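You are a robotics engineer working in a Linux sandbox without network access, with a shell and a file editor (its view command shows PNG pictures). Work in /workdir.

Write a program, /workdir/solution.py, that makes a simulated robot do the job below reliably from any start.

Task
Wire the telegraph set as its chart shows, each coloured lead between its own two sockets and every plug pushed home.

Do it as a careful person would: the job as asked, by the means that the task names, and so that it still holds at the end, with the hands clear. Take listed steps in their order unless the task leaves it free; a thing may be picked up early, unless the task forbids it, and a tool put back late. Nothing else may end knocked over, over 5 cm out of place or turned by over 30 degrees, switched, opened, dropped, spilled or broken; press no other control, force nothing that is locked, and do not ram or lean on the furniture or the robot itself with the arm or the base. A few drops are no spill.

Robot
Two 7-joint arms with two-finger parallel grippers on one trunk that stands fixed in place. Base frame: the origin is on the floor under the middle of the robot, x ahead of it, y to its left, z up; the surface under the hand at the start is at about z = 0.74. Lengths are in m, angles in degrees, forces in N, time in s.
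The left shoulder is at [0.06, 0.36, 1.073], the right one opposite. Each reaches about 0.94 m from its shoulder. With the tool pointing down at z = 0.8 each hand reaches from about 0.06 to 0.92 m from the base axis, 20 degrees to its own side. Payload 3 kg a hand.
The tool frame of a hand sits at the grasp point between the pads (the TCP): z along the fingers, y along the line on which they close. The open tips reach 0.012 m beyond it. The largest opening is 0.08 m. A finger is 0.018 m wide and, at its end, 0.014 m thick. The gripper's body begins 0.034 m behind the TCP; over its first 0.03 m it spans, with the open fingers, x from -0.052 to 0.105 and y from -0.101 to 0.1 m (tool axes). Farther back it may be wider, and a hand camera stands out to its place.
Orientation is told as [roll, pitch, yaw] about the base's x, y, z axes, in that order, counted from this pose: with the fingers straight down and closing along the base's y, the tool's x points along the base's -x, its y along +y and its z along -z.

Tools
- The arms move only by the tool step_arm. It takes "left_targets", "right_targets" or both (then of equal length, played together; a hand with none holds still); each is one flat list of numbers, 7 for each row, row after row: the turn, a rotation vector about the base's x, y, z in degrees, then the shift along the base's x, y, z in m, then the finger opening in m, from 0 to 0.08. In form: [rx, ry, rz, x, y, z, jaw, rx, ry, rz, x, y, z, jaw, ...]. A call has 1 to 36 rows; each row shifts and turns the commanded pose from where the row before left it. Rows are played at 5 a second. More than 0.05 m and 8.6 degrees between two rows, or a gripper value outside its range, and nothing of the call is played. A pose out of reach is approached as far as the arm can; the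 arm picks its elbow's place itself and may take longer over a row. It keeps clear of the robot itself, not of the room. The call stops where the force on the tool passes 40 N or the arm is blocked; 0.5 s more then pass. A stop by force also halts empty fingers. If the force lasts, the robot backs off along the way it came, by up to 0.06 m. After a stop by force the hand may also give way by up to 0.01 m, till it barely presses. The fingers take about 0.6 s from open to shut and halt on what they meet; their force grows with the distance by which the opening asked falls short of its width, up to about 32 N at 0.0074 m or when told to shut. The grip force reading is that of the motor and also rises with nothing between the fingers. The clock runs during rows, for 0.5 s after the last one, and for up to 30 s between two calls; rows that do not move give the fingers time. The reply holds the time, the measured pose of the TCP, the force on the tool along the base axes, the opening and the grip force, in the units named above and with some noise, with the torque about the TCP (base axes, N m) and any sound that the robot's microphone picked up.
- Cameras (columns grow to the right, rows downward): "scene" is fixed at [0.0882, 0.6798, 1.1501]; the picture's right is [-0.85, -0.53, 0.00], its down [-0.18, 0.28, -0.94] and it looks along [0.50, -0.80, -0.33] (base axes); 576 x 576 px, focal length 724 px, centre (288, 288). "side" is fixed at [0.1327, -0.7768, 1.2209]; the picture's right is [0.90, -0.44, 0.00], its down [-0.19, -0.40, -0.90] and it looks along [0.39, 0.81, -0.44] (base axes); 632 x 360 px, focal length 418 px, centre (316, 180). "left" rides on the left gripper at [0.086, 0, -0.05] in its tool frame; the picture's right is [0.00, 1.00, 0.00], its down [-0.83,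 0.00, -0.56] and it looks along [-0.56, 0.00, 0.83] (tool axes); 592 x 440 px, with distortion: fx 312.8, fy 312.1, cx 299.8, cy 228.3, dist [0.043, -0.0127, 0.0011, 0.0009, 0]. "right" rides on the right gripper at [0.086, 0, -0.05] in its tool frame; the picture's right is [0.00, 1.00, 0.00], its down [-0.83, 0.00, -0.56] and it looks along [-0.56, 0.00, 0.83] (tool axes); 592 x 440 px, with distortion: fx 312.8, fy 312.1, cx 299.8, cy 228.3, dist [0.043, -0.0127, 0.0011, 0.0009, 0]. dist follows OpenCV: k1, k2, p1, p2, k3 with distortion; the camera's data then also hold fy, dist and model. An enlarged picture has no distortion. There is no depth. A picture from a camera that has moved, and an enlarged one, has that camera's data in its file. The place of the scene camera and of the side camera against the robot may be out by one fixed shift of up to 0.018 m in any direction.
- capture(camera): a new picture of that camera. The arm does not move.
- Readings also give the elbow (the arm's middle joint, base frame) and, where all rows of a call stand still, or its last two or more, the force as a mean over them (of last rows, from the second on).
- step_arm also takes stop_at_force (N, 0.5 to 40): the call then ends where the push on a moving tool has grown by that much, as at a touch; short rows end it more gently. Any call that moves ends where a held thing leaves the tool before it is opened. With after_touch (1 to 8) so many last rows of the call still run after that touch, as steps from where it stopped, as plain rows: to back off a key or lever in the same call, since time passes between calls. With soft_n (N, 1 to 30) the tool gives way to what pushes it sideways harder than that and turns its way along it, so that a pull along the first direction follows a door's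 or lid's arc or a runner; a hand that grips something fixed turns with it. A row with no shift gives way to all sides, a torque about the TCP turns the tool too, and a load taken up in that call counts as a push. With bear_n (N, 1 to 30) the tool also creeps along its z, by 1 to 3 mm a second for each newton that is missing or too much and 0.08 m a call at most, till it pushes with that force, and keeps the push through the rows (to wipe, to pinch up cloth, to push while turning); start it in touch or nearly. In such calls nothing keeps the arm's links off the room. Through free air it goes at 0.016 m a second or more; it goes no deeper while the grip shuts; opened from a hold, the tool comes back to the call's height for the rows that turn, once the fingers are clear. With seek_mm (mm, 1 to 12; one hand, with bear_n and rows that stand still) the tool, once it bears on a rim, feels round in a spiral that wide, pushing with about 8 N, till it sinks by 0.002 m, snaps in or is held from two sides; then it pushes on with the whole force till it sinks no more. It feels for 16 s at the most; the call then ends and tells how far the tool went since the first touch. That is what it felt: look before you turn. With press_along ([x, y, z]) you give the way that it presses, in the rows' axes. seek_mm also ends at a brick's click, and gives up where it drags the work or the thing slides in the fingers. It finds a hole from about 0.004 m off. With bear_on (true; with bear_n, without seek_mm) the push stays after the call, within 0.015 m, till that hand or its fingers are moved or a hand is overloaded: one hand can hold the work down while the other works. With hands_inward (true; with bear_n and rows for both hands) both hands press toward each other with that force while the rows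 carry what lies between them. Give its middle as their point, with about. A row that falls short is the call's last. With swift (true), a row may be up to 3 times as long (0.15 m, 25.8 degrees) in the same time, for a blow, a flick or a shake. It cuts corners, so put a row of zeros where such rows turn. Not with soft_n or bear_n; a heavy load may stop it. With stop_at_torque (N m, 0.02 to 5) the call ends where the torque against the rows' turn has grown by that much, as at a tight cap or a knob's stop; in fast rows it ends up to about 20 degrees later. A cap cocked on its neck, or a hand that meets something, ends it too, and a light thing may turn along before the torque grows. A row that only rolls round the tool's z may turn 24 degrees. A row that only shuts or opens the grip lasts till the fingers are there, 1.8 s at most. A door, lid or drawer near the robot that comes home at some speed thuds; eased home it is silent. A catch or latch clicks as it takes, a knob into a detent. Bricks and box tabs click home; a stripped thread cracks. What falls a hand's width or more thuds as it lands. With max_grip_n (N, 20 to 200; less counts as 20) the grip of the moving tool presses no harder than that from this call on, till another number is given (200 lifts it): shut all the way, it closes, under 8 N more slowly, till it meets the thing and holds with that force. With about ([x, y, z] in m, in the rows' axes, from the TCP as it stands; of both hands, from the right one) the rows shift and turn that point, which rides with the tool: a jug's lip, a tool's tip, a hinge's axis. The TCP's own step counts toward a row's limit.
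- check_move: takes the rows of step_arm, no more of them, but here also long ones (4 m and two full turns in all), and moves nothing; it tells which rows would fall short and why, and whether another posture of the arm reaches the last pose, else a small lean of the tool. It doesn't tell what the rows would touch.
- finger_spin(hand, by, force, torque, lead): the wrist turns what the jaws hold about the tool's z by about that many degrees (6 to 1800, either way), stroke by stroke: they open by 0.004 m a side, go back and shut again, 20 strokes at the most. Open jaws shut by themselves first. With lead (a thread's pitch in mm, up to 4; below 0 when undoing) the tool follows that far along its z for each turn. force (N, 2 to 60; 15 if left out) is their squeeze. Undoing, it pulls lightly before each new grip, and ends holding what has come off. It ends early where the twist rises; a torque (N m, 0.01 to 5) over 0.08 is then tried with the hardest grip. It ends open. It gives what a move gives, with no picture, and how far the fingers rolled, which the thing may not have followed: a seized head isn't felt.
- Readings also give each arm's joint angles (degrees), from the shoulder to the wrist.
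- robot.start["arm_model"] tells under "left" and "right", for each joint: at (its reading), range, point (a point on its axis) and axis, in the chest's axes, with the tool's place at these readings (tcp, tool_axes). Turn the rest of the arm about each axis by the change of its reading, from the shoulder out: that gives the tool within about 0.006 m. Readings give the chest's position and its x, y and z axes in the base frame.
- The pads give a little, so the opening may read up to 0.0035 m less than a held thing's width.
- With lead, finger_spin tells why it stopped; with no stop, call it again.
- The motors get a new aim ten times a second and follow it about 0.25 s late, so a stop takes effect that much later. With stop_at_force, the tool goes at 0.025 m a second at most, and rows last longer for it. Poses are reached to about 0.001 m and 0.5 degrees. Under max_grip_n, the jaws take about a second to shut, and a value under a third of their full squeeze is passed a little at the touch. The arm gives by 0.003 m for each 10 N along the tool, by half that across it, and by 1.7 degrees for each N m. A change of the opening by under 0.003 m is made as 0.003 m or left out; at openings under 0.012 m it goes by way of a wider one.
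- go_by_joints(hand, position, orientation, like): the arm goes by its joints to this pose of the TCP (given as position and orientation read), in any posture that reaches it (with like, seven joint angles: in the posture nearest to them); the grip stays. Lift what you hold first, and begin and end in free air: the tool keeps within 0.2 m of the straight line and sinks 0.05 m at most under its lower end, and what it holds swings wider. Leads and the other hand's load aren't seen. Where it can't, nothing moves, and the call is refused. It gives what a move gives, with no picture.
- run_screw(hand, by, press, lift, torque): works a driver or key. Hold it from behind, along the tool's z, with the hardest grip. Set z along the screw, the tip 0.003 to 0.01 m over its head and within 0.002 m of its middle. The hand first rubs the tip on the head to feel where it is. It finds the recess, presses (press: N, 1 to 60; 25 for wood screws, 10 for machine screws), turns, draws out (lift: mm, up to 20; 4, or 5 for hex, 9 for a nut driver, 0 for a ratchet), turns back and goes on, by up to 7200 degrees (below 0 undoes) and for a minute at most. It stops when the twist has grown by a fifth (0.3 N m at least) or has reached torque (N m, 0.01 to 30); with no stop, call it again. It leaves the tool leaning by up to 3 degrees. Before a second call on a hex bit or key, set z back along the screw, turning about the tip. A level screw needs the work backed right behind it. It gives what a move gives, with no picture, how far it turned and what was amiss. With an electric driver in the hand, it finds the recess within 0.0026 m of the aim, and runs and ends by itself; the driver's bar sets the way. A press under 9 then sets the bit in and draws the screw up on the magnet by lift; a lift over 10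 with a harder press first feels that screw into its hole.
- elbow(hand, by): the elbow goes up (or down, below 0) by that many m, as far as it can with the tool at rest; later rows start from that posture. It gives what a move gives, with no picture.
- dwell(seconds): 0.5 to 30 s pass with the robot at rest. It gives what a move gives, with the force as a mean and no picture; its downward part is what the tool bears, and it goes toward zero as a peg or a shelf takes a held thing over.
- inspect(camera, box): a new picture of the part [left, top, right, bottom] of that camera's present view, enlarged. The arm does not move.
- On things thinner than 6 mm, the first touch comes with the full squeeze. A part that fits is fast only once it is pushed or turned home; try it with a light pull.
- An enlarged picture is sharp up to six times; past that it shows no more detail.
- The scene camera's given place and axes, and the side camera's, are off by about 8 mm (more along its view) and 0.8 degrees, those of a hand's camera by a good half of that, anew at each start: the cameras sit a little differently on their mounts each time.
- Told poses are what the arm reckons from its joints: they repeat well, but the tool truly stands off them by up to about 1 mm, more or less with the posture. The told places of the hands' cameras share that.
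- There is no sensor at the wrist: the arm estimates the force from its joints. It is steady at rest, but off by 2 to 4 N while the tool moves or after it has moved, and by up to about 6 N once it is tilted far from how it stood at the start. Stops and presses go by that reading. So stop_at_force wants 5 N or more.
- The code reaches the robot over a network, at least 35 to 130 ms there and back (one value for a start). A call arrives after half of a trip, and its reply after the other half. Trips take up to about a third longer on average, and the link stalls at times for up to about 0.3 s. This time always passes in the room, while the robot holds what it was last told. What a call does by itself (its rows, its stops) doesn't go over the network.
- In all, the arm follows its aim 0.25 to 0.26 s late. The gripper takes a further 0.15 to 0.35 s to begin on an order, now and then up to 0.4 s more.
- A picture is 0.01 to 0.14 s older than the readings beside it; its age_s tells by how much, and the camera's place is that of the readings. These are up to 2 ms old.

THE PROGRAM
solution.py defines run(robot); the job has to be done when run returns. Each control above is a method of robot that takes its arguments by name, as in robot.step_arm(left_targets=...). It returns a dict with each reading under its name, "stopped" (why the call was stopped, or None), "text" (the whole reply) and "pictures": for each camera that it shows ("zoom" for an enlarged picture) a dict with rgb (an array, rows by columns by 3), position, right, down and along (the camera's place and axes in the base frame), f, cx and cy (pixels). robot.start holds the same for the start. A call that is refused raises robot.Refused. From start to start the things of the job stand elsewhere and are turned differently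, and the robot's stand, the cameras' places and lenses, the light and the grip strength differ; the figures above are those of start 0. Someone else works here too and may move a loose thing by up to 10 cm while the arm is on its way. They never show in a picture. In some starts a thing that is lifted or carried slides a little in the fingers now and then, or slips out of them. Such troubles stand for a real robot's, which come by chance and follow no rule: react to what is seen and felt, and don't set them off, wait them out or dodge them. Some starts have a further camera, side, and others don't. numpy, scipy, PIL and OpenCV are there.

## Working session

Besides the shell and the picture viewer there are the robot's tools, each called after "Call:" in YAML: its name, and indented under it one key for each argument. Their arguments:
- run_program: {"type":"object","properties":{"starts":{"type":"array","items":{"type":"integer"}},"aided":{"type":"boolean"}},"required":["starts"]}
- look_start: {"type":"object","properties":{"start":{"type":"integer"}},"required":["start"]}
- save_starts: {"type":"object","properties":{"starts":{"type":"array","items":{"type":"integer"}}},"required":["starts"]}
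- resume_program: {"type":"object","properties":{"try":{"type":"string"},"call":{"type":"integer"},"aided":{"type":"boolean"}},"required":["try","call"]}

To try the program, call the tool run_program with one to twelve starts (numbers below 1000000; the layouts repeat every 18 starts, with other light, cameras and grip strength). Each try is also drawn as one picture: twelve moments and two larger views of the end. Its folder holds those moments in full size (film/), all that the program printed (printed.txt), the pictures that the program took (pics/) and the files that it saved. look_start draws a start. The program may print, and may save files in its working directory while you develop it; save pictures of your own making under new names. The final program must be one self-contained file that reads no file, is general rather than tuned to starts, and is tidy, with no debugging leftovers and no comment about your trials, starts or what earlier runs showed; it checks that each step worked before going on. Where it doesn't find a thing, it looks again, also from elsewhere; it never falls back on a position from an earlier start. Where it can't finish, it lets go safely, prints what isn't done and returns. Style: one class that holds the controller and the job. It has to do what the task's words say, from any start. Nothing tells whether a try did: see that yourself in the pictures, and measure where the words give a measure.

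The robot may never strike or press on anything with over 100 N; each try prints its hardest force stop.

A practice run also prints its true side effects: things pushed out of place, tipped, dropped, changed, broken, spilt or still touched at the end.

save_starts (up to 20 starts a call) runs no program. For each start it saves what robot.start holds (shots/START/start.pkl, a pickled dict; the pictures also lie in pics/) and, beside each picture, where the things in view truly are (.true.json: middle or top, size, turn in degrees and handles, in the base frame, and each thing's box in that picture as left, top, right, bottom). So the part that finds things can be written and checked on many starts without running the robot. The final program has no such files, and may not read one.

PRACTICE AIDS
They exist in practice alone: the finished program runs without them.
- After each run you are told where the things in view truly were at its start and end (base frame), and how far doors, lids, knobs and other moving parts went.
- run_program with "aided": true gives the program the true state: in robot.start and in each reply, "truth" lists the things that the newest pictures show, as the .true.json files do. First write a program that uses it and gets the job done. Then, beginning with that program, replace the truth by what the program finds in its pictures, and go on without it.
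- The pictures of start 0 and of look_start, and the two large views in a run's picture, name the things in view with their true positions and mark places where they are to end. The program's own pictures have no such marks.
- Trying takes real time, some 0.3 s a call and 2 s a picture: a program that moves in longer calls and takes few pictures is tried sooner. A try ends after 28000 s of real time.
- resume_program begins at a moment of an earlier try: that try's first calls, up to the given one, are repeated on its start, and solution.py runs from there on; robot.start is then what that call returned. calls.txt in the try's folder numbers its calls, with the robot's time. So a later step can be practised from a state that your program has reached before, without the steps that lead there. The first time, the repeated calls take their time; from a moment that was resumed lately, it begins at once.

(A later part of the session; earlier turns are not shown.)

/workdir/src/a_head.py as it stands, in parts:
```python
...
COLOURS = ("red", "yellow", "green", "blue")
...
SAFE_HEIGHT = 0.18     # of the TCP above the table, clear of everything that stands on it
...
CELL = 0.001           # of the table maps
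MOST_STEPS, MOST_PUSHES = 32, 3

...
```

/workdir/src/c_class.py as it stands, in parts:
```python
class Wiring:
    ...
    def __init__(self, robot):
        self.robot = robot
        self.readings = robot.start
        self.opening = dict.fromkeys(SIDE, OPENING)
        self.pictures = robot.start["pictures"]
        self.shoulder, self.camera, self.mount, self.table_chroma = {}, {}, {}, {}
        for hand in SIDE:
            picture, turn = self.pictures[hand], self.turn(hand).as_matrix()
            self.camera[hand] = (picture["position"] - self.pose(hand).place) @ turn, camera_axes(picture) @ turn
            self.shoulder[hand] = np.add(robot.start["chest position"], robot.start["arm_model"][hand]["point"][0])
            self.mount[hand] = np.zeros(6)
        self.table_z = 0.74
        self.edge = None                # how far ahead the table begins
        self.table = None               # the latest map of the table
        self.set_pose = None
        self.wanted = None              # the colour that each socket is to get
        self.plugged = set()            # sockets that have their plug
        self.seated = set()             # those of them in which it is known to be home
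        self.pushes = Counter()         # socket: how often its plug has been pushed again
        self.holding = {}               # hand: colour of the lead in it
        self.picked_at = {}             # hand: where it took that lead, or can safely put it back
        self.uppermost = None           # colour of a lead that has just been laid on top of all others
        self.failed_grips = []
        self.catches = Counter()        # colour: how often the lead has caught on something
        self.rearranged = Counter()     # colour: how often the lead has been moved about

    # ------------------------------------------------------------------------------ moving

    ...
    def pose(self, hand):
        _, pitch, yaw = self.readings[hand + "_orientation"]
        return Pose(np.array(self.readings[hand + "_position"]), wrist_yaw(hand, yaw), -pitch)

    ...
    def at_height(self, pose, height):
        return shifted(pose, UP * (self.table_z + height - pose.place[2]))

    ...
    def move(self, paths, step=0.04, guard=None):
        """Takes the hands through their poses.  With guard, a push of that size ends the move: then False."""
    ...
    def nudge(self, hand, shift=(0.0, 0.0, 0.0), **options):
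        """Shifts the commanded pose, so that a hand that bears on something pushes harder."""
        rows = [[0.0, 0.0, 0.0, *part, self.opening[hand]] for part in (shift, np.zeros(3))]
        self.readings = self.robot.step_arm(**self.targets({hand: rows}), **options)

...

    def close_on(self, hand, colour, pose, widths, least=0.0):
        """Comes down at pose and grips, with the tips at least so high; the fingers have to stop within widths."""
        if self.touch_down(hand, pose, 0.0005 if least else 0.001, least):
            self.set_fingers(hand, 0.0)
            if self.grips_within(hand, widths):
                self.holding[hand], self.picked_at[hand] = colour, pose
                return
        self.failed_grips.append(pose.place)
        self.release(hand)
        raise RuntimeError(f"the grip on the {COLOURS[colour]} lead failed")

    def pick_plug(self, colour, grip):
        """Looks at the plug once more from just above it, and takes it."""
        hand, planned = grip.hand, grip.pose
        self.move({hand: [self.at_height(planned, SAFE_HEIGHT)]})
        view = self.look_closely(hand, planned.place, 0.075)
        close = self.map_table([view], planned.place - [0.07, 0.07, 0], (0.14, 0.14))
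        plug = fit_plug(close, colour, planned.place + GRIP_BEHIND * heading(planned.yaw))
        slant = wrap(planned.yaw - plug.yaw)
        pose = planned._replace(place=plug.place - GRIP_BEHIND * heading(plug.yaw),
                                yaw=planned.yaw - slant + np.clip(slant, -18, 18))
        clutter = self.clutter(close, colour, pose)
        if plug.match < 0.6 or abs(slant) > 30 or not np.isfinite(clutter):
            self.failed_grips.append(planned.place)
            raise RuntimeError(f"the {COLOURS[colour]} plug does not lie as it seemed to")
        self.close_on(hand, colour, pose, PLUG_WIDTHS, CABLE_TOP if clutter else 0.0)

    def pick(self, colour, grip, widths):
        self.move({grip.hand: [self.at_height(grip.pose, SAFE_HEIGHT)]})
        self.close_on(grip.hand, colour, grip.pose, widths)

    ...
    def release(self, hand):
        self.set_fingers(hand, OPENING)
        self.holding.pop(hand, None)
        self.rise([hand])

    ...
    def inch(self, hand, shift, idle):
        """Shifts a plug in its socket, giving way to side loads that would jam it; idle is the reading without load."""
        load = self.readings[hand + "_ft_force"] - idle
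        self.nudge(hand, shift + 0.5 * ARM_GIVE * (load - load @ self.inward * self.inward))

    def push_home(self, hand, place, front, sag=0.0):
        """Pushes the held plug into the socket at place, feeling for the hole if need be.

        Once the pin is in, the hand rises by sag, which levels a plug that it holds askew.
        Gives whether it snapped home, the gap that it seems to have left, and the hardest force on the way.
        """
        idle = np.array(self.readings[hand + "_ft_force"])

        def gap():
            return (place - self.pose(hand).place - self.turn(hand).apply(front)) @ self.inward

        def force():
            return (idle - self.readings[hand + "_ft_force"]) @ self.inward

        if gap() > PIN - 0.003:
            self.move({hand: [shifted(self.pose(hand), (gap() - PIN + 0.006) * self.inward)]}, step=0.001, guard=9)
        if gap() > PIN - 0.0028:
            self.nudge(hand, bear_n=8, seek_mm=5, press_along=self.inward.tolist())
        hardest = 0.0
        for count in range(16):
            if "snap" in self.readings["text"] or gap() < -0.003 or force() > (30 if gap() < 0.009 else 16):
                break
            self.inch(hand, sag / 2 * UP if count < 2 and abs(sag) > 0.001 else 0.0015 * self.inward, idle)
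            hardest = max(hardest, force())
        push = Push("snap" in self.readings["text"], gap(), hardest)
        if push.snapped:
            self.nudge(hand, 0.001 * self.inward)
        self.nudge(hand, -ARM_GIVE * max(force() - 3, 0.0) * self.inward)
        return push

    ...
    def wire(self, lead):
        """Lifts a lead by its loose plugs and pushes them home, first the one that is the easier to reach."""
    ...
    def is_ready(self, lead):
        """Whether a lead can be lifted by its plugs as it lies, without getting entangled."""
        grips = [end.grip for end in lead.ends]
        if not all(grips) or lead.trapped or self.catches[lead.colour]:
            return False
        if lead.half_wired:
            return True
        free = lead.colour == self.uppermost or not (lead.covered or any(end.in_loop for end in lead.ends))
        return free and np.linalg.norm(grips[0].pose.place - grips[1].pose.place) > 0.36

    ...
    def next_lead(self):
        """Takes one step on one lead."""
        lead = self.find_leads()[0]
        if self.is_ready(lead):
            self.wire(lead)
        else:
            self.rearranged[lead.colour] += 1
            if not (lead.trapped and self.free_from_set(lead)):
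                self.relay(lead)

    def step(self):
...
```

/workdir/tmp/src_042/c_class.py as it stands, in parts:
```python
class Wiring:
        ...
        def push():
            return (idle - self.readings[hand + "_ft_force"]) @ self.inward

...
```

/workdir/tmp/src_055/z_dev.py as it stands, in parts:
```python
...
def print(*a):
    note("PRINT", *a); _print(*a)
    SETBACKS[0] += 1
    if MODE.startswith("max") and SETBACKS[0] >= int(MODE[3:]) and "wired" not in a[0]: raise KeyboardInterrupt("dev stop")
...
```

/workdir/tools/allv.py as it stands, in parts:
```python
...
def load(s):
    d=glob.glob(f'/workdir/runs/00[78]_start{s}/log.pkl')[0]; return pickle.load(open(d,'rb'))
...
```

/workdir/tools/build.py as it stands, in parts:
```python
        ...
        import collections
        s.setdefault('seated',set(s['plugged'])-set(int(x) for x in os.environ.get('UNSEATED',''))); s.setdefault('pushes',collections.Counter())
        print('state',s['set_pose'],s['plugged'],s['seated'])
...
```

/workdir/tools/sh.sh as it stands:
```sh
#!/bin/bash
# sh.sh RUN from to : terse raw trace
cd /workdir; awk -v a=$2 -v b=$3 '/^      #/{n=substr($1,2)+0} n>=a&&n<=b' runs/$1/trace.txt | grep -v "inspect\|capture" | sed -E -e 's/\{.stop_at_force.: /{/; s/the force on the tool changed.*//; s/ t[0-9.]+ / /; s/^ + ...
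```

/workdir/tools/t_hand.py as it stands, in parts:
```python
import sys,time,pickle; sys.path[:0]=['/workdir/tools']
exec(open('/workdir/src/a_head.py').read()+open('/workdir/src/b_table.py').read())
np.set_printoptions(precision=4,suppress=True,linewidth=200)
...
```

```bash
cd /workdir && python3 - <<'EOF'
p='/workdir/src/c_class.py'; s=open(p).read()
old='''        if push.snapped:
            self.nudge(hand, 0.001 * self.inward)
'''
new='''        at_bottom = min(force() + 4, 30)        # a plug snaps a little before it gets there
        for _ in range(3):
            if push.snapped and force() < at_bottom:
                self.inch(hand, 0.0012 * self.inward, idle)
'''
assert old in s; open(p,'w').write(s.replace(old,new))
EOF
tools/sh.sh 057_start320 46 58 200 | sed -E 's/stopped in row.*//' | cut -c1-190; python3 - <<'EOF'
import pickle
log=pickle.load(open('/workdir/runs/057_start320/log.pkl','rb'))
for i in range(46,55):
    n,k,r=log[i]
    if n=='step_arm' and 'right_targets' in k: print(i,r['right_joint angles'],r['text'][-150:].replace('\n',' | '))
EOF
```

```text
#47  l [0.3592, 0.3944, 0.9193] [-0.3, -12.2, 91.2] F[1.3, 0.5, 0.9] o0.0258 
#49  l [0.3577, 0.3952, 0.7991] [0.0, -12.0, 90.8] F[1.4, -0.3, -1.0] o0.0258 
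#50 {8} l [0.358, 0.3951, 0.76] [0.0, -12.0, 90.8] F[0.6, 0.2, 0.2] o0.0258 
#51 {6} l [0.3579, 0.3951, 0.7539] [0.0, -11.9, 91.2] F[1.4, 0.3, 0.1] o0.0258 
#52  l [0.3578, 0.3952, 0.7548] [0.0, -12.0, 91.2] F[1.5, 0.0, 0.3] o0.0258 
< touch_down True 0.0s
#53  l [0.3577, 0.3952, 0.7548] [0.0, -12.0, 90.7] F[1.3, 0.2, 0.3] o0.0128 
> pick_plug (2, (-0.01335, right, ([ 0.3622 -0.0667  0.7463], -90.09, 12)))
#54  r [0.3659, -0.0844, 0.9239] [0.2, -11.4, -85.6] F[0.7, -0.7, -1.5] o0.0258  right hand out of reach, approached as far as the arm can: row 13 (row 13: the arm would meet the other arm; 
! pick_plug RuntimeError('the right arm fell short')
! wire RuntimeError('the right arm fell short')
PRINT setback: the right arm fell short
#55  l [0.3577, 0.3953, 0.7547] [0.0, -12.0, 90.7] F[0.5, -0.1, -0.4] o0.0258 
#56  l [0.3574, 0.385, 0.9183] [0.0, -11.8, 90.8] F[2.8, 0.7, -1.2] o0.0258 
#58  l [0.4202, 0.401, 0.9991] [0.1, -0.3, 0.2] F[0.6, -0.5, -0.4] o0.0258 r [0.4194, -0.3999, 0.9999] [0.0, 0.0, 0.4] F[1.2, -1.8, -0.2] o0.0258 
54 [-29.3, -20.6, 76.3, 147.9, 15.7, 45.9, 118.6]  the tool's z of: [0.0, -340.0] | chest position: [0.0001, 0.0001, 1.0729] | chest axes: [[1.0, 0.0, -0.0001], [0.0, 1.0, 0.0001], [0.0001, -0.0001, 1.0]]
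```

```bash
cd /workdir && python3 - <<'EOF'
p='/workdir/src/c_class.py'; s=open(p).read()
def rep(a,b):
    global s
    assert s.count(a)==1,a; s=s.replace(a,b)
rep('''    def close_on(self, hand, colour, pose, widths, least=0.0):''','''    def hover(self, grip):
        """Brings the hand above a grip, which counts as failed till it holds."""
        self.failed_grips.append(grip.pose.place)
        self.move({grip.hand: [self.at_height(grip.pose, SAFE_HEIGHT)]})

    def close_on(self, hand, colour, pose, widths, least=0.0):''')
rep('''                self.holding[hand], self.picked_at[hand] = colour, pose
                return
        self.failed_grips.append(pose.place)
        self.release(hand)''','''                self.holding[hand], self.picked_at[hand] = colour, pose
                self.failed_grips.pop()
                return
        self.release(hand)''')
rep('''        hand, planned = grip.hand, grip.pose
        self.move({hand: [self.at_height(planned, SAFE_HEIGHT)]})
''','''        hand, planned = grip.hand, grip.pose
        self.hover(grip)
''')
rep('''            self.failed_grips.append(planned.place)
            raise RuntimeError(f"the {COLOURS[colour]} plug does not lie''','''            raise RuntimeError(f"the {COLOURS[colour]} plug does not lie''')
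rep('''        self.move({grip.hand: [self.at_height(grip.pose, SAFE_HEIGHT)]})
        self.close_on(grip.hand, colour, grip.pose, widths)''','''        self.hover(grip)
        self.close_on(grip.hand, colour, grip.pose, widths)''')
rep('''        self.rearranged = Counter()     # colour: how often the lead has been moved about
''','''        self.rearranged = Counter()     # colour: how often the lead has been moved about
        self.tries = Counter()          # colour: how often it has been taken up for wiring since then
''')
rep('''        if not all(grips) or lead.trapped or self.catches[lead.colour]:
            return False''','''        if not all(grips) or lead.trapped or self.catches[lead.colour] or self.tries[lead.colour] >= MOST_TRIES:
            return False''')
rep('''        if self.is_ready(lead):
            self.wire(lead)
        else:
            self.rearranged[lead.colour] += 1
''','''        if self.is_ready(lead):
            self.tries[lead.colour] += 1
            self.wire(lead)
        else:
            self.tries[lead.colour] = 0
            self.rearranged[lead.colour] += 1
''')
open(p,'w').write(s)
p='/workdir/src/a_head.py'; s=open(p).read()
rep("MOST_STEPS, MOST_PUSHES = 32, 3","MOST_STEPS, MOST_TRIES, MOST_PUSHES = 32, 3, 3"); open(p,'w').write(s)
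p='/workdir/tools/build.py'; s=open(p).read()
rep("s.setdefault('pushes',collections.Counter())","s.setdefault('pushes',collections.Counter()); s.setdefault('tries',collections.Counter())"); open(p,'w').write(s)
EOF
grep -n "close_on\|failed_grips" src/c_class.py | cut -c1-140; python3 tools/build.py full
```

```text
28:        self.failed_grips = []
452:        return sum(np.linalg.norm((place - failed)[:2]) < 0.012 for failed in self.failed_grips)
510:        self.failed_grips.append(grip.pose.place)
513:    def close_on(self, hand, colour, pose, widths, least=0.0):
519:                self.failed_grips.pop()
537:        self.close_on(hand, colour, pose, PLUG_WIDTHS, CABLE_TOP if clutter else 0.0)
541:        self.close_on(grip.hand, colour, grip.pose, widths)
581:            self.failed_grips += [self.picked_at[hand].place for hand in paths]
621:        self.uppermost, self.catches[colour], self.failed_grips = colour, 0, []
641:        self.catches[colour], self.failed_grips = 0, []
699:                    self.failed_grips.append(start.place)
859:        self.uppermost, self.failed_grips = lead.colour, []
```

Call:
run_program:
  starts: [330,333,339,340,324,325,326,327,328,329,331,332]

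```text
start 330: the program ran to its end; ended at 788 s after 482 calls; force stops 0; side effects: none; picture: runs/059_start330/film.png
truly, at the start (base frame, m): red lead middle [0.531, 0.044, 0.743]; red plug middle [0.53, 0.282, 0.747], turned 0.0 degrees; red plug middle [0.532, -0.194, 0.747], turned -180.0 degrees; yellow lead middle [0.378, 0.036, 0.743]; yellow plug middle [0.406, 0.263, 0.747], turned -26.0 degrees; yellow plug middle [0.369, -0.2, 0.747], turned 166.0 degrees; blue lead middle [0.462, 0.058, 0.743]; blue plug middle [0.45, 0.296, 0.747], turned 3.0 degrees; blue plug middle [0.471, -0.18, 0.747], turned -177.0 degrees; green lead middle [0.416, 0.13, 0.744]; green plug middle [0.448, 0.365, 0.747], turned -10.0 degrees; green plug middle [0.351, -0.095, 0.747], turned 156.0 degrees; lens tube middle [0.605, 0.565, 0.8], turned -90.0 degrees; swivel mirror middle [0.494, 0.565, 0.784], turned -75.0 degrees; black eyepiece middle [0.55, 0.565, 0.77], turned -90.0 degrees; optics block middle [0.55, 0.565, 0.757], turned -90.0 degrees
truly, at the end (base frame, m): red lead middle [0.475, 0.221, 0.755]; red plug middle [0.597, 0.196, 0.774], turned -91.0 degrees; red plug middle [0.6, 0.268, 0.774], turned -95.0 degrees; yellow lead middle [0.47, 0.044, 0.754]; yellow plug middle [0.584, -0.064, 0.774], turned -93.0 degrees; yellow plug middle [0.594, 0.138, 0.774], turned -93.0 degrees; blue lead middle [0.46, -0.059, 0.754]; blue plug middle [0.587, 0.008, 0.774], turned -93.0 degrees; blue plug middle [0.581, -0.122, 0.774], turned -93.0 degrees; green lead middle [0.487, 0.209, 0.757]; green plug middle [0.59, 0.066, 0.774], turned -92.0 degrees; green plug middle [0.603, 0.326, 0.774], turned -94.0 degrees; thumb nut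 middle [0.555, -0.514, 0.82], turned -90.0 degrees; new wheel middle [0.53, -0.385, 0.772], turned -90.0 degrees; knurled nut middle [0.405, 0.52, 0.747], turned -90.0 degrees; swivel mirror middle [0.494, 0.565, 0.784], turned -75.0 degrees
setback: the grip on the green lead failed
setback: the grip on the green lead failed
all four leads are wired as the chart shows, and every plug is home
steps: relay wire wire wire wire relay wire relay wire

start 333: the program ran to its end; ended at 625 s after 403 calls; force stops 0; side effects: none; picture: runs/059_start333/film.png
truly, at the start (base frame, m): red lead middle [0.527, 0.023, 0.743]; red plug middle [0.549, 0.26, 0.747], turned -5.0 degrees; red plug middle [0.504, -0.214, 0.747], turned 175.0 degrees; yellow lead middle [0.433, -0.085, 0.744]; yellow plug middle [0.499, 0.139, 0.747], turned -28.0 degrees; yellow plug middle [0.407, -0.322, 0.747], turned 171.0 degrees; blue lead middle [0.586, -0.027, 0.743]; blue plug middle [0.589, 0.212, 0.747], turned -1.0 degrees; blue plug middle [0.581, -0.264, 0.747], turned 179.0 degrees; green lead middle [0.462, 0.052, 0.743]; green plug middle [0.471, 0.288, 0.747], turned -8.0 degrees; green plug middle [0.443, -0.183, 0.747], turned 169.0 degrees; swivel mirror middle [0.544, 0.465, 0.784], turned -75.0 degrees; knurled nut middle [0.455, 0.42, 0.747], turned -90.0 degrees; black eyepiece middle [0.6, 0.465, 0.77], turned -90.0 degrees; lens tube middle [0.655, 0.465, 0.8], turned -90.0 degrees
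truly, at the end (base frame, m): red lead middle [0.51, 0.043, 0.755]; red plug middle [0.64, 0.015, 0.774], turned -80.0 degrees; red plug middle [0.627, 0.086, 0.774], turned -80.0 degrees; yellow lead middle [0.552, -0.164, 0.754]; yellow plug middle [0.649, -0.042, 0.774], turned -80.0 degrees; yellow plug middle [0.684, -0.241, 0.774], turned -80.0 degrees; blue lead middle [0.566, -0.268, 0.754]; blue plug middle [0.694, -0.299, 0.774], turned -80.0 degrees; blue plug middle [0.672, -0.17, 0.774], turned -80.0 degrees; green lead middle [0.53, 0.001, 0.755]; green plug middle [0.617, 0.143, 0.774], turned -80.0 degrees; green plug middle [0.662, -0.113, 0.774], turned -80.0 degrees; swivel mirror middle [0.544, 0.465, 0.784], turned -75.0 degrees; new wheel middle [0.58, -0.485, 0.772], turned -90.0 degrees; black eyepiece middle [0.6, 0.465, 0.77], turned -90.0 degrees; optics block middle [0.6, 0.465, 0.757], turned -90.0 degrees
all four leads are wired as the chart shows, and every plug is home
steps: relay wire wire wire relay wire

start 339: the program ran to its end; ended at 838 s after 506 calls; force stops 0; side effects: none; picture: runs/059_start339/film.png
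truly, at the start (base frame, m): red lead middle [0.513, 0.058, 0.743]; red plug middle [0.563, 0.29, 0.747], turned -13.0 degrees; red plug middle [0.454, -0.171, 0.747], turned 167.0 degrees; yellow lead middle [0.439, -0.062, 0.743]; yellow plug middle [0.508, 0.166, 0.747], turned -16.0 degrees; yellow plug middle [0.373, -0.291, 0.747], turned 164.0 degrees; blue lead middle [0.503, -0.146, 0.743]; blue plug middle [0.558, 0.082, 0.747], turned -1.0 degrees; blue plug middle [0.441, -0.375, 0.747], turned 170.0 degrees; green lead middle [0.386, 0.079, 0.743]; green plug middle [0.437, 0.311, 0.747], turned -13.0 degrees; green plug middle [0.333, -0.153, 0.747], turned 167.0 degrees; telegraph set middle [0.637, -0.028, 0.813], turned -86.0 degrees; wiring chart middle [0.847, -0.023, 0.873], turned -92.0 degrees; lens tube middle [0.555, 0.465, 0.8], turned -90.0 degrees; new wheel middle [0.48, -0.485, 0.772], turned -90.0 degrees
truly, at the end (base frame, m): red lead middle [0.434, 0.098, 0.755]; red plug middle [0.56, 0.059, 0.774], turned -85.0 degrees; red plug middle [0.554, 0.131, 0.774], turned -85.0 degrees; yellow lead middle [0.464, -0.132, 0.761]; yellow plug middle [0.584, -0.2, 0.774], turned -85.0 degrees; yellow plug middle [0.566, 0.001, 0.774], turned -85.0 degrees; blue lead middle [0.46, -0.198, 0.758]; blue plug middle [0.589, -0.258, 0.774], turned -85.0 degrees; blue plug middle [0.577, -0.128, 0.774], turned -85.0 degrees; green lead middle [0.45, 0.057, 0.755]; green plug middle [0.549, 0.188, 0.774], turned -85.0 degrees; green plug middle [0.572, -0.07, 0.774], turned -85.0 degrees; new wheel middle [0.48, -0.485, 0.772], turned -90.0 degrees; lens tube middle [0.555, 0.465, 0.8], turned -90.0 degrees; wheel stand middle [0.52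, -0.485, 0.756], turned -90.0 degrees; thumb nut middle [0.505, -0.614, 0.82], turned -90.0 degrees
setback: the red lead is caught
all four leads are wired as the chart shows, and every plug is home
steps: relay wire wire relay wire relay pick tip_set relay wire push_again

start 340: the program ran to its end; ended at 638 s after 390 calls; force stops 0; side effects: none; picture: runs/059_start340/film.png
truly, at the start (base frame, m): red lead middle [0.606, 0.075, 0.743]; red plug middle [0.586, 0.312, 0.747], turned 5.0 degrees; red plug middle [0.624, -0.163, 0.747], turned -175.0 degrees; yellow lead middle [0.506, -0.098, 0.743]; yellow plug middle [0.477, 0.138, 0.747], turned 12.0 degrees; yellow plug middle [0.527, -0.335, 0.747], turned -175.0 degrees; blue lead middle [0.538, -0.008, 0.743]; blue plug middle [0.546, 0.229, 0.747], turned -4.0 degrees; blue plug middle [0.565, -0.241, 0.747], turned -161.0 degrees; green lead middle [0.486, 0.17, 0.743]; green plug middle [0.5, 0.407, 0.747], turned -4.0 degrees; green plug middle [0.471, -0.068, 0.747], turned 176.0 degrees; swivel mirror middle [0.594, 0.515, 0.784], turned -75.0 degrees; lens tube middle [0.705, 0.515, 0.8], turned -90.0 degrees; black eyepiece middle [0.65, 0.515, 0.77], turned -90.0 degrees; knurled nut middle [0.505, 0.47, 0.747], turned -90.0 degrees
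truly, at the end (base frame, m): red lead middle [0.551, 0.178, 0.752]; red plug middle [0.673, 0.151, 0.774], turned -91.0 degrees; red plug middle [0.674, 0.223, 0.774], turned -91.0 degrees; yellow lead middle [0.554, -0.016, 0.753]; yellow plug middle [0.671, 0.093, 0.774], turned -91.0 degrees; yellow plug middle [0.667, -0.109, 0.774], turned -91.0 degrees; blue lead middle [0.545, -0.107, 0.755]; blue plug middle [0.666, -0.167, 0.774], turned -91.0 degrees; blue plug middle [0.668, -0.037, 0.774], turned -92.0 degrees; green lead middle [0.562, 0.158, 0.756]; green plug middle [0.675, 0.281, 0.774], turned -91.0 degrees; green plug middle [0.67, 0.021, 0.774], turned -91.0 degrees; knurled nut middle [0.505, 0.47, 0.747], turned -90.0 degrees; swivel mirror middle [0.594, 0.515, 0.784], turned -75.0 degrees; brass column middle [0.5, 0.555, 0.757], turned -90.0 degrees; new wheel middle [0.63, -0.435, 0.772], turned -90.0 degrees
all four leads are wired as the chart shows, and every plug is home
steps: relay wire wire wire relay wire

start 324: the program ran to its end; ended at 608 s after 402 calls; force stops 0; side effects: none; picture: runs/059_start324/film.png
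truly, at the start (base frame, m): red lead middle [0.432, -0.025, 0.743]; red plug middle [0.473, 0.209, 0.747], turned -9.0 degrees; red plug middle [0.392, -0.259, 0.747], turned 170.0 degrees; yellow lead middle [0.352, -0.131, 0.743]; yellow plug middle [0.338, 0.106, 0.747], turned 4.0 degrees; yellow plug middle [0.37, -0.369, 0.747], turned -176.0 degrees; blue lead middle [0.469, -0.145, 0.743]; blue plug middle [0.434, 0.085, 0.75], turned 22.0 degrees; blue plug middle [0.465, -0.382, 0.747], turned -179.0 degrees; green lead middle [0.419, 0.045, 0.743]; green plug middle [0.458, 0.278, 0.747], turned -3.0 degrees; green plug middle [0.334, -0.174, 0.747], turned 147.0 degrees; lens tube middle [0.555, 0.415, 0.8], turned -90.0 degrees; telegraph set middle [0.616, -0.11, 0.813], turned -83.0 degrees; black eyepiece middle [0.5, 0.415, 0.77], turned -90.0 degrees; swivel mirror middle [0.444, 0.415, 0.784], turned -75.0 degrees
truly, at the end (base frame, m): red lead middle [0.404, 0.006, 0.754]; red plug middle [0.532, -0.026, 0.774], turned -83.0 degrees; red plug middle [0.524, 0.046, 0.774], turned -84.0 degrees; yellow lead middle [0.435, -0.202, 0.755]; yellow plug middle [0.539, -0.083, 0.774], turned -83.0 degrees; yellow plug middle [0.563, -0.284, 0.774], turned -83.0 degrees; blue lead middle [0.442, -0.298, 0.753]; blue plug middle [0.57, -0.341, 0.774], turned -83.0 degrees; blue plug middle [0.555, -0.212, 0.774], turned -84.0 degrees; green lead middle [0.424, -0.036, 0.753]; green plug middle [0.517, 0.104, 0.774], turned -83.0 degrees; green plug middle [0.548, -0.155, 0.774], turned -83.0 degrees; swivel mirror middle [0.444, 0.415, 0.784], turned -75.0 degrees; black eyepiece middle [0.5, 0.415, 0.77], turned -90.0 degrees; lens tube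 middle [0.555, 0.415, 0.8], turned -90.0 degrees; optics block middle [0.5, 0.415, 0.757], turned -90.0 degrees
all four leads are wired as the chart shows, and every plug is home
steps: relay wire wire wire relay wire

start 325: the program ran to its end; ended at 600 s after 384 calls; force stops 0; side effects: none; picture: runs/059_start325/film.png
truly, at the start (base frame, m): red lead middle [0.509, 0.091, 0.743]; red plug middle [0.515, 0.329, 0.747], turned 0.0 degrees; red plug middle [0.499, -0.147, 0.747], turned 178.0 degrees; yellow lead middle [0.556, 0.099, 0.743]; yellow plug middle [0.565, 0.337, 0.747], turned -2.0 degrees; yellow plug middle [0.55, -0.139, 0.747], turned 178.0 degrees; blue lead middle [0.451, -0.082, 0.744]; blue plug middle [0.43, 0.152, 0.75], turned 13.0 degrees; blue plug middle [0.428, -0.318, 0.747], turned 168.0 degrees; green lead middle [0.409, 0.017, 0.743]; green plug middle [0.456, 0.25, 0.747], turned -12.0 degrees; green plug middle [0.359, -0.216, 0.747], turned 168.0 degrees; lens tube middle [0.605, 0.465, 0.8], turned -90.0 degrees; telegraph set middle [0.695, -0.035, 0.813], turned -93.0 degrees; wiring chart middle [0.886, 0.03, 0.873], turned -90.0 degrees; black eyepiece middle [0.55, 0.465, 0.77], turned -90.0 degrees
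truly, at the end (base frame, m): red lead middle [0.506, 0.116, 0.755]; red plug middle [0.631, 0.135, 0.774], turned -94.0 degrees; yellow lead middle [0.5, -0.091, 0.752]; yellow plug middle [0.612, -0.197, 0.774], turned -93.0 degrees; yellow plug middle [0.624, 0.005, 0.774], turned -93.0 degrees; blue lead middle [0.489, -0.194, 0.755]; blue plug middle [0.616, -0.125, 0.774], turned -93.0 degrees; blue plug middle [0.609, -0.255, 0.774], turned -93.0 degrees; green lead middle [0.518, 0.076, 0.755]; green plug middle [0.634, 0.192, 0.774], turned -93.0 degrees; green plug middle [0.62, -0.067, 0.774], turned -93.0 degrees; swivel mirror middle [0.494, 0.465, 0.784], turned -75.0 degrees; knurled nut middle [0.405, 0.42, 0.747], turned -90.0 degrees; brass column middle [0.4, 0.505, 0.757], turned -90.0 degrees; new wheel middle [0.53, -0.485, 0.772], turned -90.0 degrees; black eyepiece middle [0.55, 0.465, 0.77], turned -90.0 degrees
all four leads are wired as the chart shows, and every plug is home
steps: relay wire wire wire relay wire

start 326: the program ran to its end; ended at 616 s after 387 calls; force stops 0; side effects: none; picture: runs/059_start326/film.png
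truly, at the start (base frame, m): red lead middle [0.6, 0.045, 0.743]; red plug middle [0.612, 0.282, 0.747], turned -3.0 degrees; red plug middle [0.588, -0.193, 0.747], turned 177.0 degrees; yellow lead middle [0.575, -0.167, 0.743]; yellow plug middle [0.66, 0.052, 0.747], turned -32.0 degrees; yellow plug middle [0.536, -0.401, 0.747], turned 173.0 degrees; blue lead middle [0.521, -0.095, 0.743]; blue plug middle [0.514, 0.143, 0.747], turned 1.0 degrees; blue plug middle [0.526, -0.332, 0.747], turned -179.0 degrees; green lead middle [0.469, 0.02, 0.743]; green plug middle [0.495, 0.256, 0.747], turned -7.0 degrees; green plug middle [0.441, -0.216, 0.747], turned 173.0 degrees; new wheel middle [0.58, -0.535, 0.772], turned -90.0 degrees; telegraph set middle [0.735, -0.022, 0.813], turned -97.0 degrees; wheel stand middle [0.62, -0.535, 0.756], turned -90.0 degrees; lens tube middle [0.655, 0.415, 0.8], turned -90.0 degrees
truly, at the end (base frame, m): red lead middle [0.558, 0.14, 0.752]; red plug middle [0.674, 0.08, 0.774], turned -97.0 degrees; red plug middle [0.683, 0.152, 0.774], turned -98.0 degrees; yellow lead middle [0.537, -0.062, 0.753]; yellow plug middle [0.641, -0.178, 0.774], turned -97.0 degrees; yellow plug middle [0.667, 0.023, 0.774], turned -97.0 degrees; blue lead middle [0.519, -0.162, 0.755]; blue plug middle [0.651, -0.106, 0.774], turned -97.0 degrees; blue plug middle [0.634, -0.235, 0.774], turned -97.0 degrees; green lead middle [0.566, 0.101, 0.756]; green plug middle [0.691, 0.209, 0.774], turned -97.0 degrees; green plug middle [0.658, -0.049, 0.774], turned -97.0 degrees; swivel mirror middle [0.544, 0.415, 0.784], turned -75.0 degrees; knurled nut middle [0.455, 0.37, 0.747], turned -90.0 degrees; black eyepiece middle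 [0.6, 0.415, 0.77], turned -90.0 degrees; optics block middle [0.6, 0.415, 0.757], turned -90.0 degrees
all four leads are wired as the chart shows, and every plug is home
steps: relay wire wire relay wire wire

start 327: the program ran to its end; ended at 957 s after 550 calls; force stops 1, the hardest at 40 N; side effects: none; picture: runs/059_start327/film.png
truly, at the start (base frame, m): red lead middle [0.503, 0.03, 0.743]; red plug middle [0.503, 0.268, 0.747], turned 0.0 degrees; red plug middle [0.502, -0.208, 0.747], turned 180.0 degrees; yellow lead middle [0.392, -0.12, 0.743]; yellow plug middle [0.409, 0.117, 0.747], turned -4.0 degrees; yellow plug middle [0.382, -0.358, 0.747], turned 177.0 degrees; blue lead middle [0.443, -0.024, 0.743]; blue plug middle [0.425, 0.213, 0.747], turned 2.0 degrees; blue plug middle [0.459, -0.261, 0.747], turned -175.0 degrees; green lead middle [0.423, 0.066, 0.744]; green plug middle [0.462, 0.3, 0.747], turned -8.0 degrees; green plug middle [0.351, -0.156, 0.747], turned 147.0 degrees; telegraph set middle [0.639, 0.004, 0.813], turned -96.0 degrees; lens tube middle [0.605, 0.465, 0.8], turned -90.0 degrees; new wheel middle [0.53, -0.485, 0.772], turned -90.0 degrees; black eyepiece middle [0.55, 0.465, 0.77], turned -90.0 degrees
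truly, at the end (base frame, m): red lead middle [0.452, 0.162, 0.755]; red plug middle [0.569, 0.104, 0.774], turned -94.0 degrees; red plug middle [0.576, 0.175, 0.774], turned -94.0 degrees; yellow lead middle [0.437, -0.043, 0.759]; yellow plug middle [0.547, -0.155, 0.774], turned -95.0 degrees; yellow plug middle [0.564, 0.046, 0.774], turned -95.0 degrees; blue lead middle [0.429, -0.174, 0.761]; blue plug middle [0.542, -0.213, 0.774], turned -95.0 degrees; blue plug middle [0.553, -0.084, 0.774], turned -95.0 degrees; green lead middle [0.478, 0.145, 0.761]; green plug middle [0.558, -0.026, 0.774], turned -95.0 degrees; green plug middle [0.58, 0.233, 0.774], turned -95.0 degrees; swivel mirror middle [0.494, 0.465, 0.784], turned -75.0 degrees; knurled nut middle [0.405, 0.42, 0.747], turned -90.0 degrees; new wheel middle [0.53, -0.485, 0.772], turned -90.0 degrees; brass column middle [0.4, 0.505, 0.757], turned -90.0 degrees
setback: the red lead is caught
setback: the red lead is caught
setback: the red lead is caught
all four leads are wired as the chart shows, and every plug is home
steps: relay wire relay rake relay wire relay wire relay relay relay relay wire

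start 328: the program ran to its end; ended at 646 s after 388 calls; force stops 0; side effects: none; picture: runs/059_start328/film.png
truly, at the start (base frame, m): red lead middle [0.585, 0.032, 0.743]; red plug middle [0.571, 0.269, 0.747], turned 5.0 degrees; red plug middle [0.625, -0.202, 0.747], turned -162.0 degrees; yellow lead middle [0.597, -0.209, 0.743]; yellow plug middle [0.636, 0.025, 0.747], turned -11.0 degrees; yellow plug middle [0.569, -0.446, 0.747], turned 174.0 degrees; blue lead middle [0.548, -0.119, 0.744]; blue plug middle [0.505, 0.114, 0.747], turned 8.0 degrees; blue plug middle [0.631, -0.337, 0.747], turned -140.0 degrees; green lead middle [0.422, -0.042, 0.743]; green plug middle [0.424, 0.196, 0.747], turned -1.0 degrees; green plug middle [0.417, -0.28, 0.747], turned 179.0 degrees; new wheel middle [0.58, -0.535, 0.772], turned -90.0 degrees; wheel stand middle [0.62, -0.535, 0.756], turned -90.0 degrees; lens tube middle [0.655, 0.415, 0.8], turned -90.0 degrees; thumb nut middle [0.605, -0.664, 0.82], turned -90.0 degrees
truly, at the end (base frame, m): red lead middle [0.564, 0.055, 0.753]; red plug middle [0.688, 0.018, 0.774], turned -88.0 degrees; red plug middle [0.686, 0.09, 0.774], turned -89.0 degrees; yellow lead middle [0.573, -0.148, 0.755]; yellow plug middle [0.694, -0.242, 0.774], turned -89.0 degrees; yellow plug middle [0.69, -0.04, 0.774], turned -89.0 degrees; blue lead middle [0.57, -0.238, 0.755]; blue plug middle [0.693, -0.17, 0.774], turned -89.0 degrees; blue plug middle [0.696, -0.3, 0.774], turned -88.0 degrees; green lead middle [0.578, 0.021, 0.755]; green plug middle [0.685, 0.148, 0.774], turned -89.0 degrees; green plug middle [0.691, -0.112, 0.774], turned -89.0 degrees; swivel mirror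 middle [0.544, 0.415, 0.784], turned -75.0 degrees; brass column middle [0.45, 0.455, 0.757], turned -90.0 degrees; knurled nut middle [0.455, 0.37, 0.747], turned -90.0 degrees; optics block middle [0.6, 0.415, 0.757], turned -90.0 degrees
all four leads are wired as the chart shows, and every plug is home
steps: relay wire wire wire relay wire

start 329: the program ran to its end; ended at 731 s after 443 calls; force stops 0; side effects: none; picture: runs/059_start329/film.png
truly, at the start (base frame, m): red lead middle [0.569, -0.012, 0.743]; red plug middle [0.568, 0.226, 0.747], turned 0.0 degrees; red plug middle [0.569, -0.25, 0.747], turned -180.0 degrees; yellow lead middle [0.475, -0.094, 0.743]; yellow plug middle [0.483, 0.142, 0.747], turned -8.0 degrees; yellow plug middle [0.469, -0.331, 0.747], turned 178.0 degrees; blue lead middle [0.469, -0.015, 0.744]; blue plug middle [0.515, 0.217, 0.747], turned -10.0 degrees; blue plug middle [0.441, -0.25, 0.747], turned 175.0 degrees; green lead middle [0.527, 0.128, 0.743]; green plug middle [0.552, 0.365, 0.747], turned -6.0 degrees; green plug middle [0.5, -0.108, 0.747], turned 174.0 degrees; telegraph set middle [0.729, 0.02, 0.813], turned -94.0 degrees; swivel mirror middle [0.544, 0.515, 0.784], turned -75.0 degrees; lens tube middle [0.655, 0.515, 0.8], turned -90.0 degrees; knurled nut middle [0.455, 0.47, 0.747], turned -90.0 degrees
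truly, at the end (base frame, m): red lead middle [0.547, 0.132, 0.752]; red plug middle [0.662, 0.119, 0.774], turned -94.0 degrees; red plug middle [0.668, 0.191, 0.774], turned -94.0 degrees; yellow lead middle [0.531, -0.033, 0.755]; yellow plug middle [0.643, -0.14, 0.774], turned -94.0 degrees; yellow plug middle [0.658, 0.062, 0.774], turned -95.0 degrees; blue lead middle [0.52, -0.138, 0.756]; blue plug middle [0.639, -0.198, 0.774], turned 82.0 degrees; blue plug middle [0.648, -0.068, 0.774], turned 105.0 degrees; green lead middle [0.553, 0.135, 0.756]; green plug middle [0.672, 0.249, 0.774], turned -94.0 degrees; green plug middle [0.653, -0.01, 0.774], turned -94.0 degrees; knurled nut middle [0.455, 0.47, 0.747], turned -90.0 degrees; swivel mirror middle [0.544, 0.515, 0.784], turned -75.0 degrees; new wheel middle [0.58, -0.435, 0.772], turned -90.0 degrees; brass column middle [0.45, 0.555, 0.757], turned -90.0 degrees
all four leads are wired as the chart shows, and every plug is home
steps: relay wire wire relay wire relay wire

start 331: the program ran to its end; ended at 676 s after 425 calls; force stops 0; side effects: none; picture: runs/059_start331/film.png
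truly, at the start (base frame, m): red lead middle [0.593, -0.013, 0.743]; red plug middle [0.62, 0.223, 0.748], turned -6.0 degrees; red plug middle [0.565, -0.249, 0.747], turned 173.0 degrees; yellow lead middle [0.462, -0.055, 0.743]; yellow plug middle [0.455, 0.183, 0.747], turned 2.0 degrees; yellow plug middle [0.473, -0.292, 0.747], turned -178.0 degrees; blue lead middle [0.501, -0.17, 0.743]; blue plug middle [0.54, 0.065, 0.747], turned -10.0 degrees; blue plug middle [0.46, -0.404, 0.747], turned 170.0 degrees; green lead middle [0.402, -0.025, 0.743]; green plug middle [0.396, 0.213, 0.747], turned 1.0 degrees; green plug middle [0.406, -0.263, 0.747], turned -179.0 degrees; telegraph set middle [0.693, -0.089, 0.814], turned -85.0 degrees; new wheel middle [0.58, -0.535, 0.772], turned -90.0 degrees; wheel stand middle [0.62, -0.535, 0.756], turned -90.0 degrees; swivel mirror middle [0.544, 0.415, 0.784], turned -75.0 degrees
truly, at the end (base frame, m): red lead middle [0.488, 0.017, 0.752]; red plug middle [0.613, -0.002, 0.774], turned -85.0 degrees; red plug middle [0.606, 0.07, 0.774], turned -85.0 degrees; yellow lead middle [0.512, -0.182, 0.754]; yellow plug middle [0.618, -0.06, 0.774], turned -85.0 degrees; yellow plug middle [0.636, -0.261, 0.774], turned -85.0 degrees; blue lead middle [0.515, -0.272, 0.754]; blue plug middle [0.641, -0.319, 0.774], turned -85.0 degrees; blue plug middle [0.629, -0.189, 0.774], turned -85.0 degrees; green lead middle [0.503, -0.014, 0.756]; green plug middle [0.601, 0.128, 0.774], turned -85.0 degrees; green plug middle [0.624, -0.131, 0.774], turned -85.0 degrees; swivel mirror middle [0.544, 0.415, 0.784], turned -75.0 degrees; brass column middle [0.45, 0.455, 0.757], turned -90.0 degrees; knurled nut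 middle [0.455, 0.37, 0.747], turned -90.0 degrees; black eyepiece middle [0.6, 0.415, 0.77], turned -90.0 degrees
all four leads are wired as the chart shows, and every plug is home
steps: pick tip_set relay wire wire wire relay wire

start 332: the program ran to its end; ended at 767 s after 459 calls; force stops 0; side effects: none; picture: runs/059_start332/film.png
truly, at the start (base frame, m): red lead middle [0.607, -0.154, 0.743]; red plug middle [0.606, 0.083, 0.747], turned 0.0 degrees; red plug middle [0.608, -0.392, 0.747], turned -179.0 degrees; yellow lead middle [0.607, -0.018, 0.743]; yellow plug middle [0.569, 0.216, 0.747], turned 9.0 degrees; yellow plug middle [0.642, -0.253, 0.747], turned -174.0 degrees; blue lead middle [0.649, -0.122, 0.743]; blue plug middle [0.652, 0.116, 0.747], turned -1.0 degrees; blue plug middle [0.644, -0.36, 0.747], turned 178.0 degrees; green lead middle [0.512, -0.057, 0.743]; green plug middle [0.479, 0.179, 0.747], turned 8.0 degrees; green plug middle [0.542, -0.293, 0.747], turned -172.0 degrees; lens tube middle [0.705, 0.415, 0.8], turned -90.0 degrees; swivel mirror middle [0.594, 0.415, 0.784], turned -75.0 degrees; black eyepiece middle [0.65, 0.415, 0.77], turned -90.0 degrees; optics block middle [0.65, 0.415, 0.757], turned -90.0 degrees
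truly, at the end (base frame, m): red lead middle [0.599, 0.063, 0.754]; red plug middle [0.716, 0.003, 0.774], turned -97.0 degrees; red plug middle [0.726, 0.075, 0.774], turned -98.0 degrees; yellow lead middle [0.578, -0.144, 0.753]; yellow plug middle [0.682, -0.254, 0.774], turned -97.0 degrees; yellow plug middle [0.709, -0.054, 0.774], turned -98.0 degrees; blue lead middle [0.561, -0.239, 0.754]; blue plug middle [0.674, -0.312, 0.774], turned -97.0 degrees; blue plug middle [0.692, -0.183, 0.774], turned -98.0 degrees; green lead middle [0.608, 0.019, 0.753]; green plug middle [0.733, 0.132, 0.774], turned -98.0 degrees; green plug middle [0.699, -0.125, 0.774], turned -97.0 degrees; brass column middle [0.5, 0.455, 0.757], turned -90.0 degrees; knurled nut middle [0.505, 0.37, 0.747], turned -90.0 degrees; swivel mirror middle [0.594, 0.415, 0.784], turned -75.0 degrees; black eyepiece middle [0.65, 0.415, 0.77], turned -90.0 degrees
all four leads are wired as the chart shows, and every plug is home
steps: wire relay wire relay wire relay rake relay rake relay rake relay wire
```

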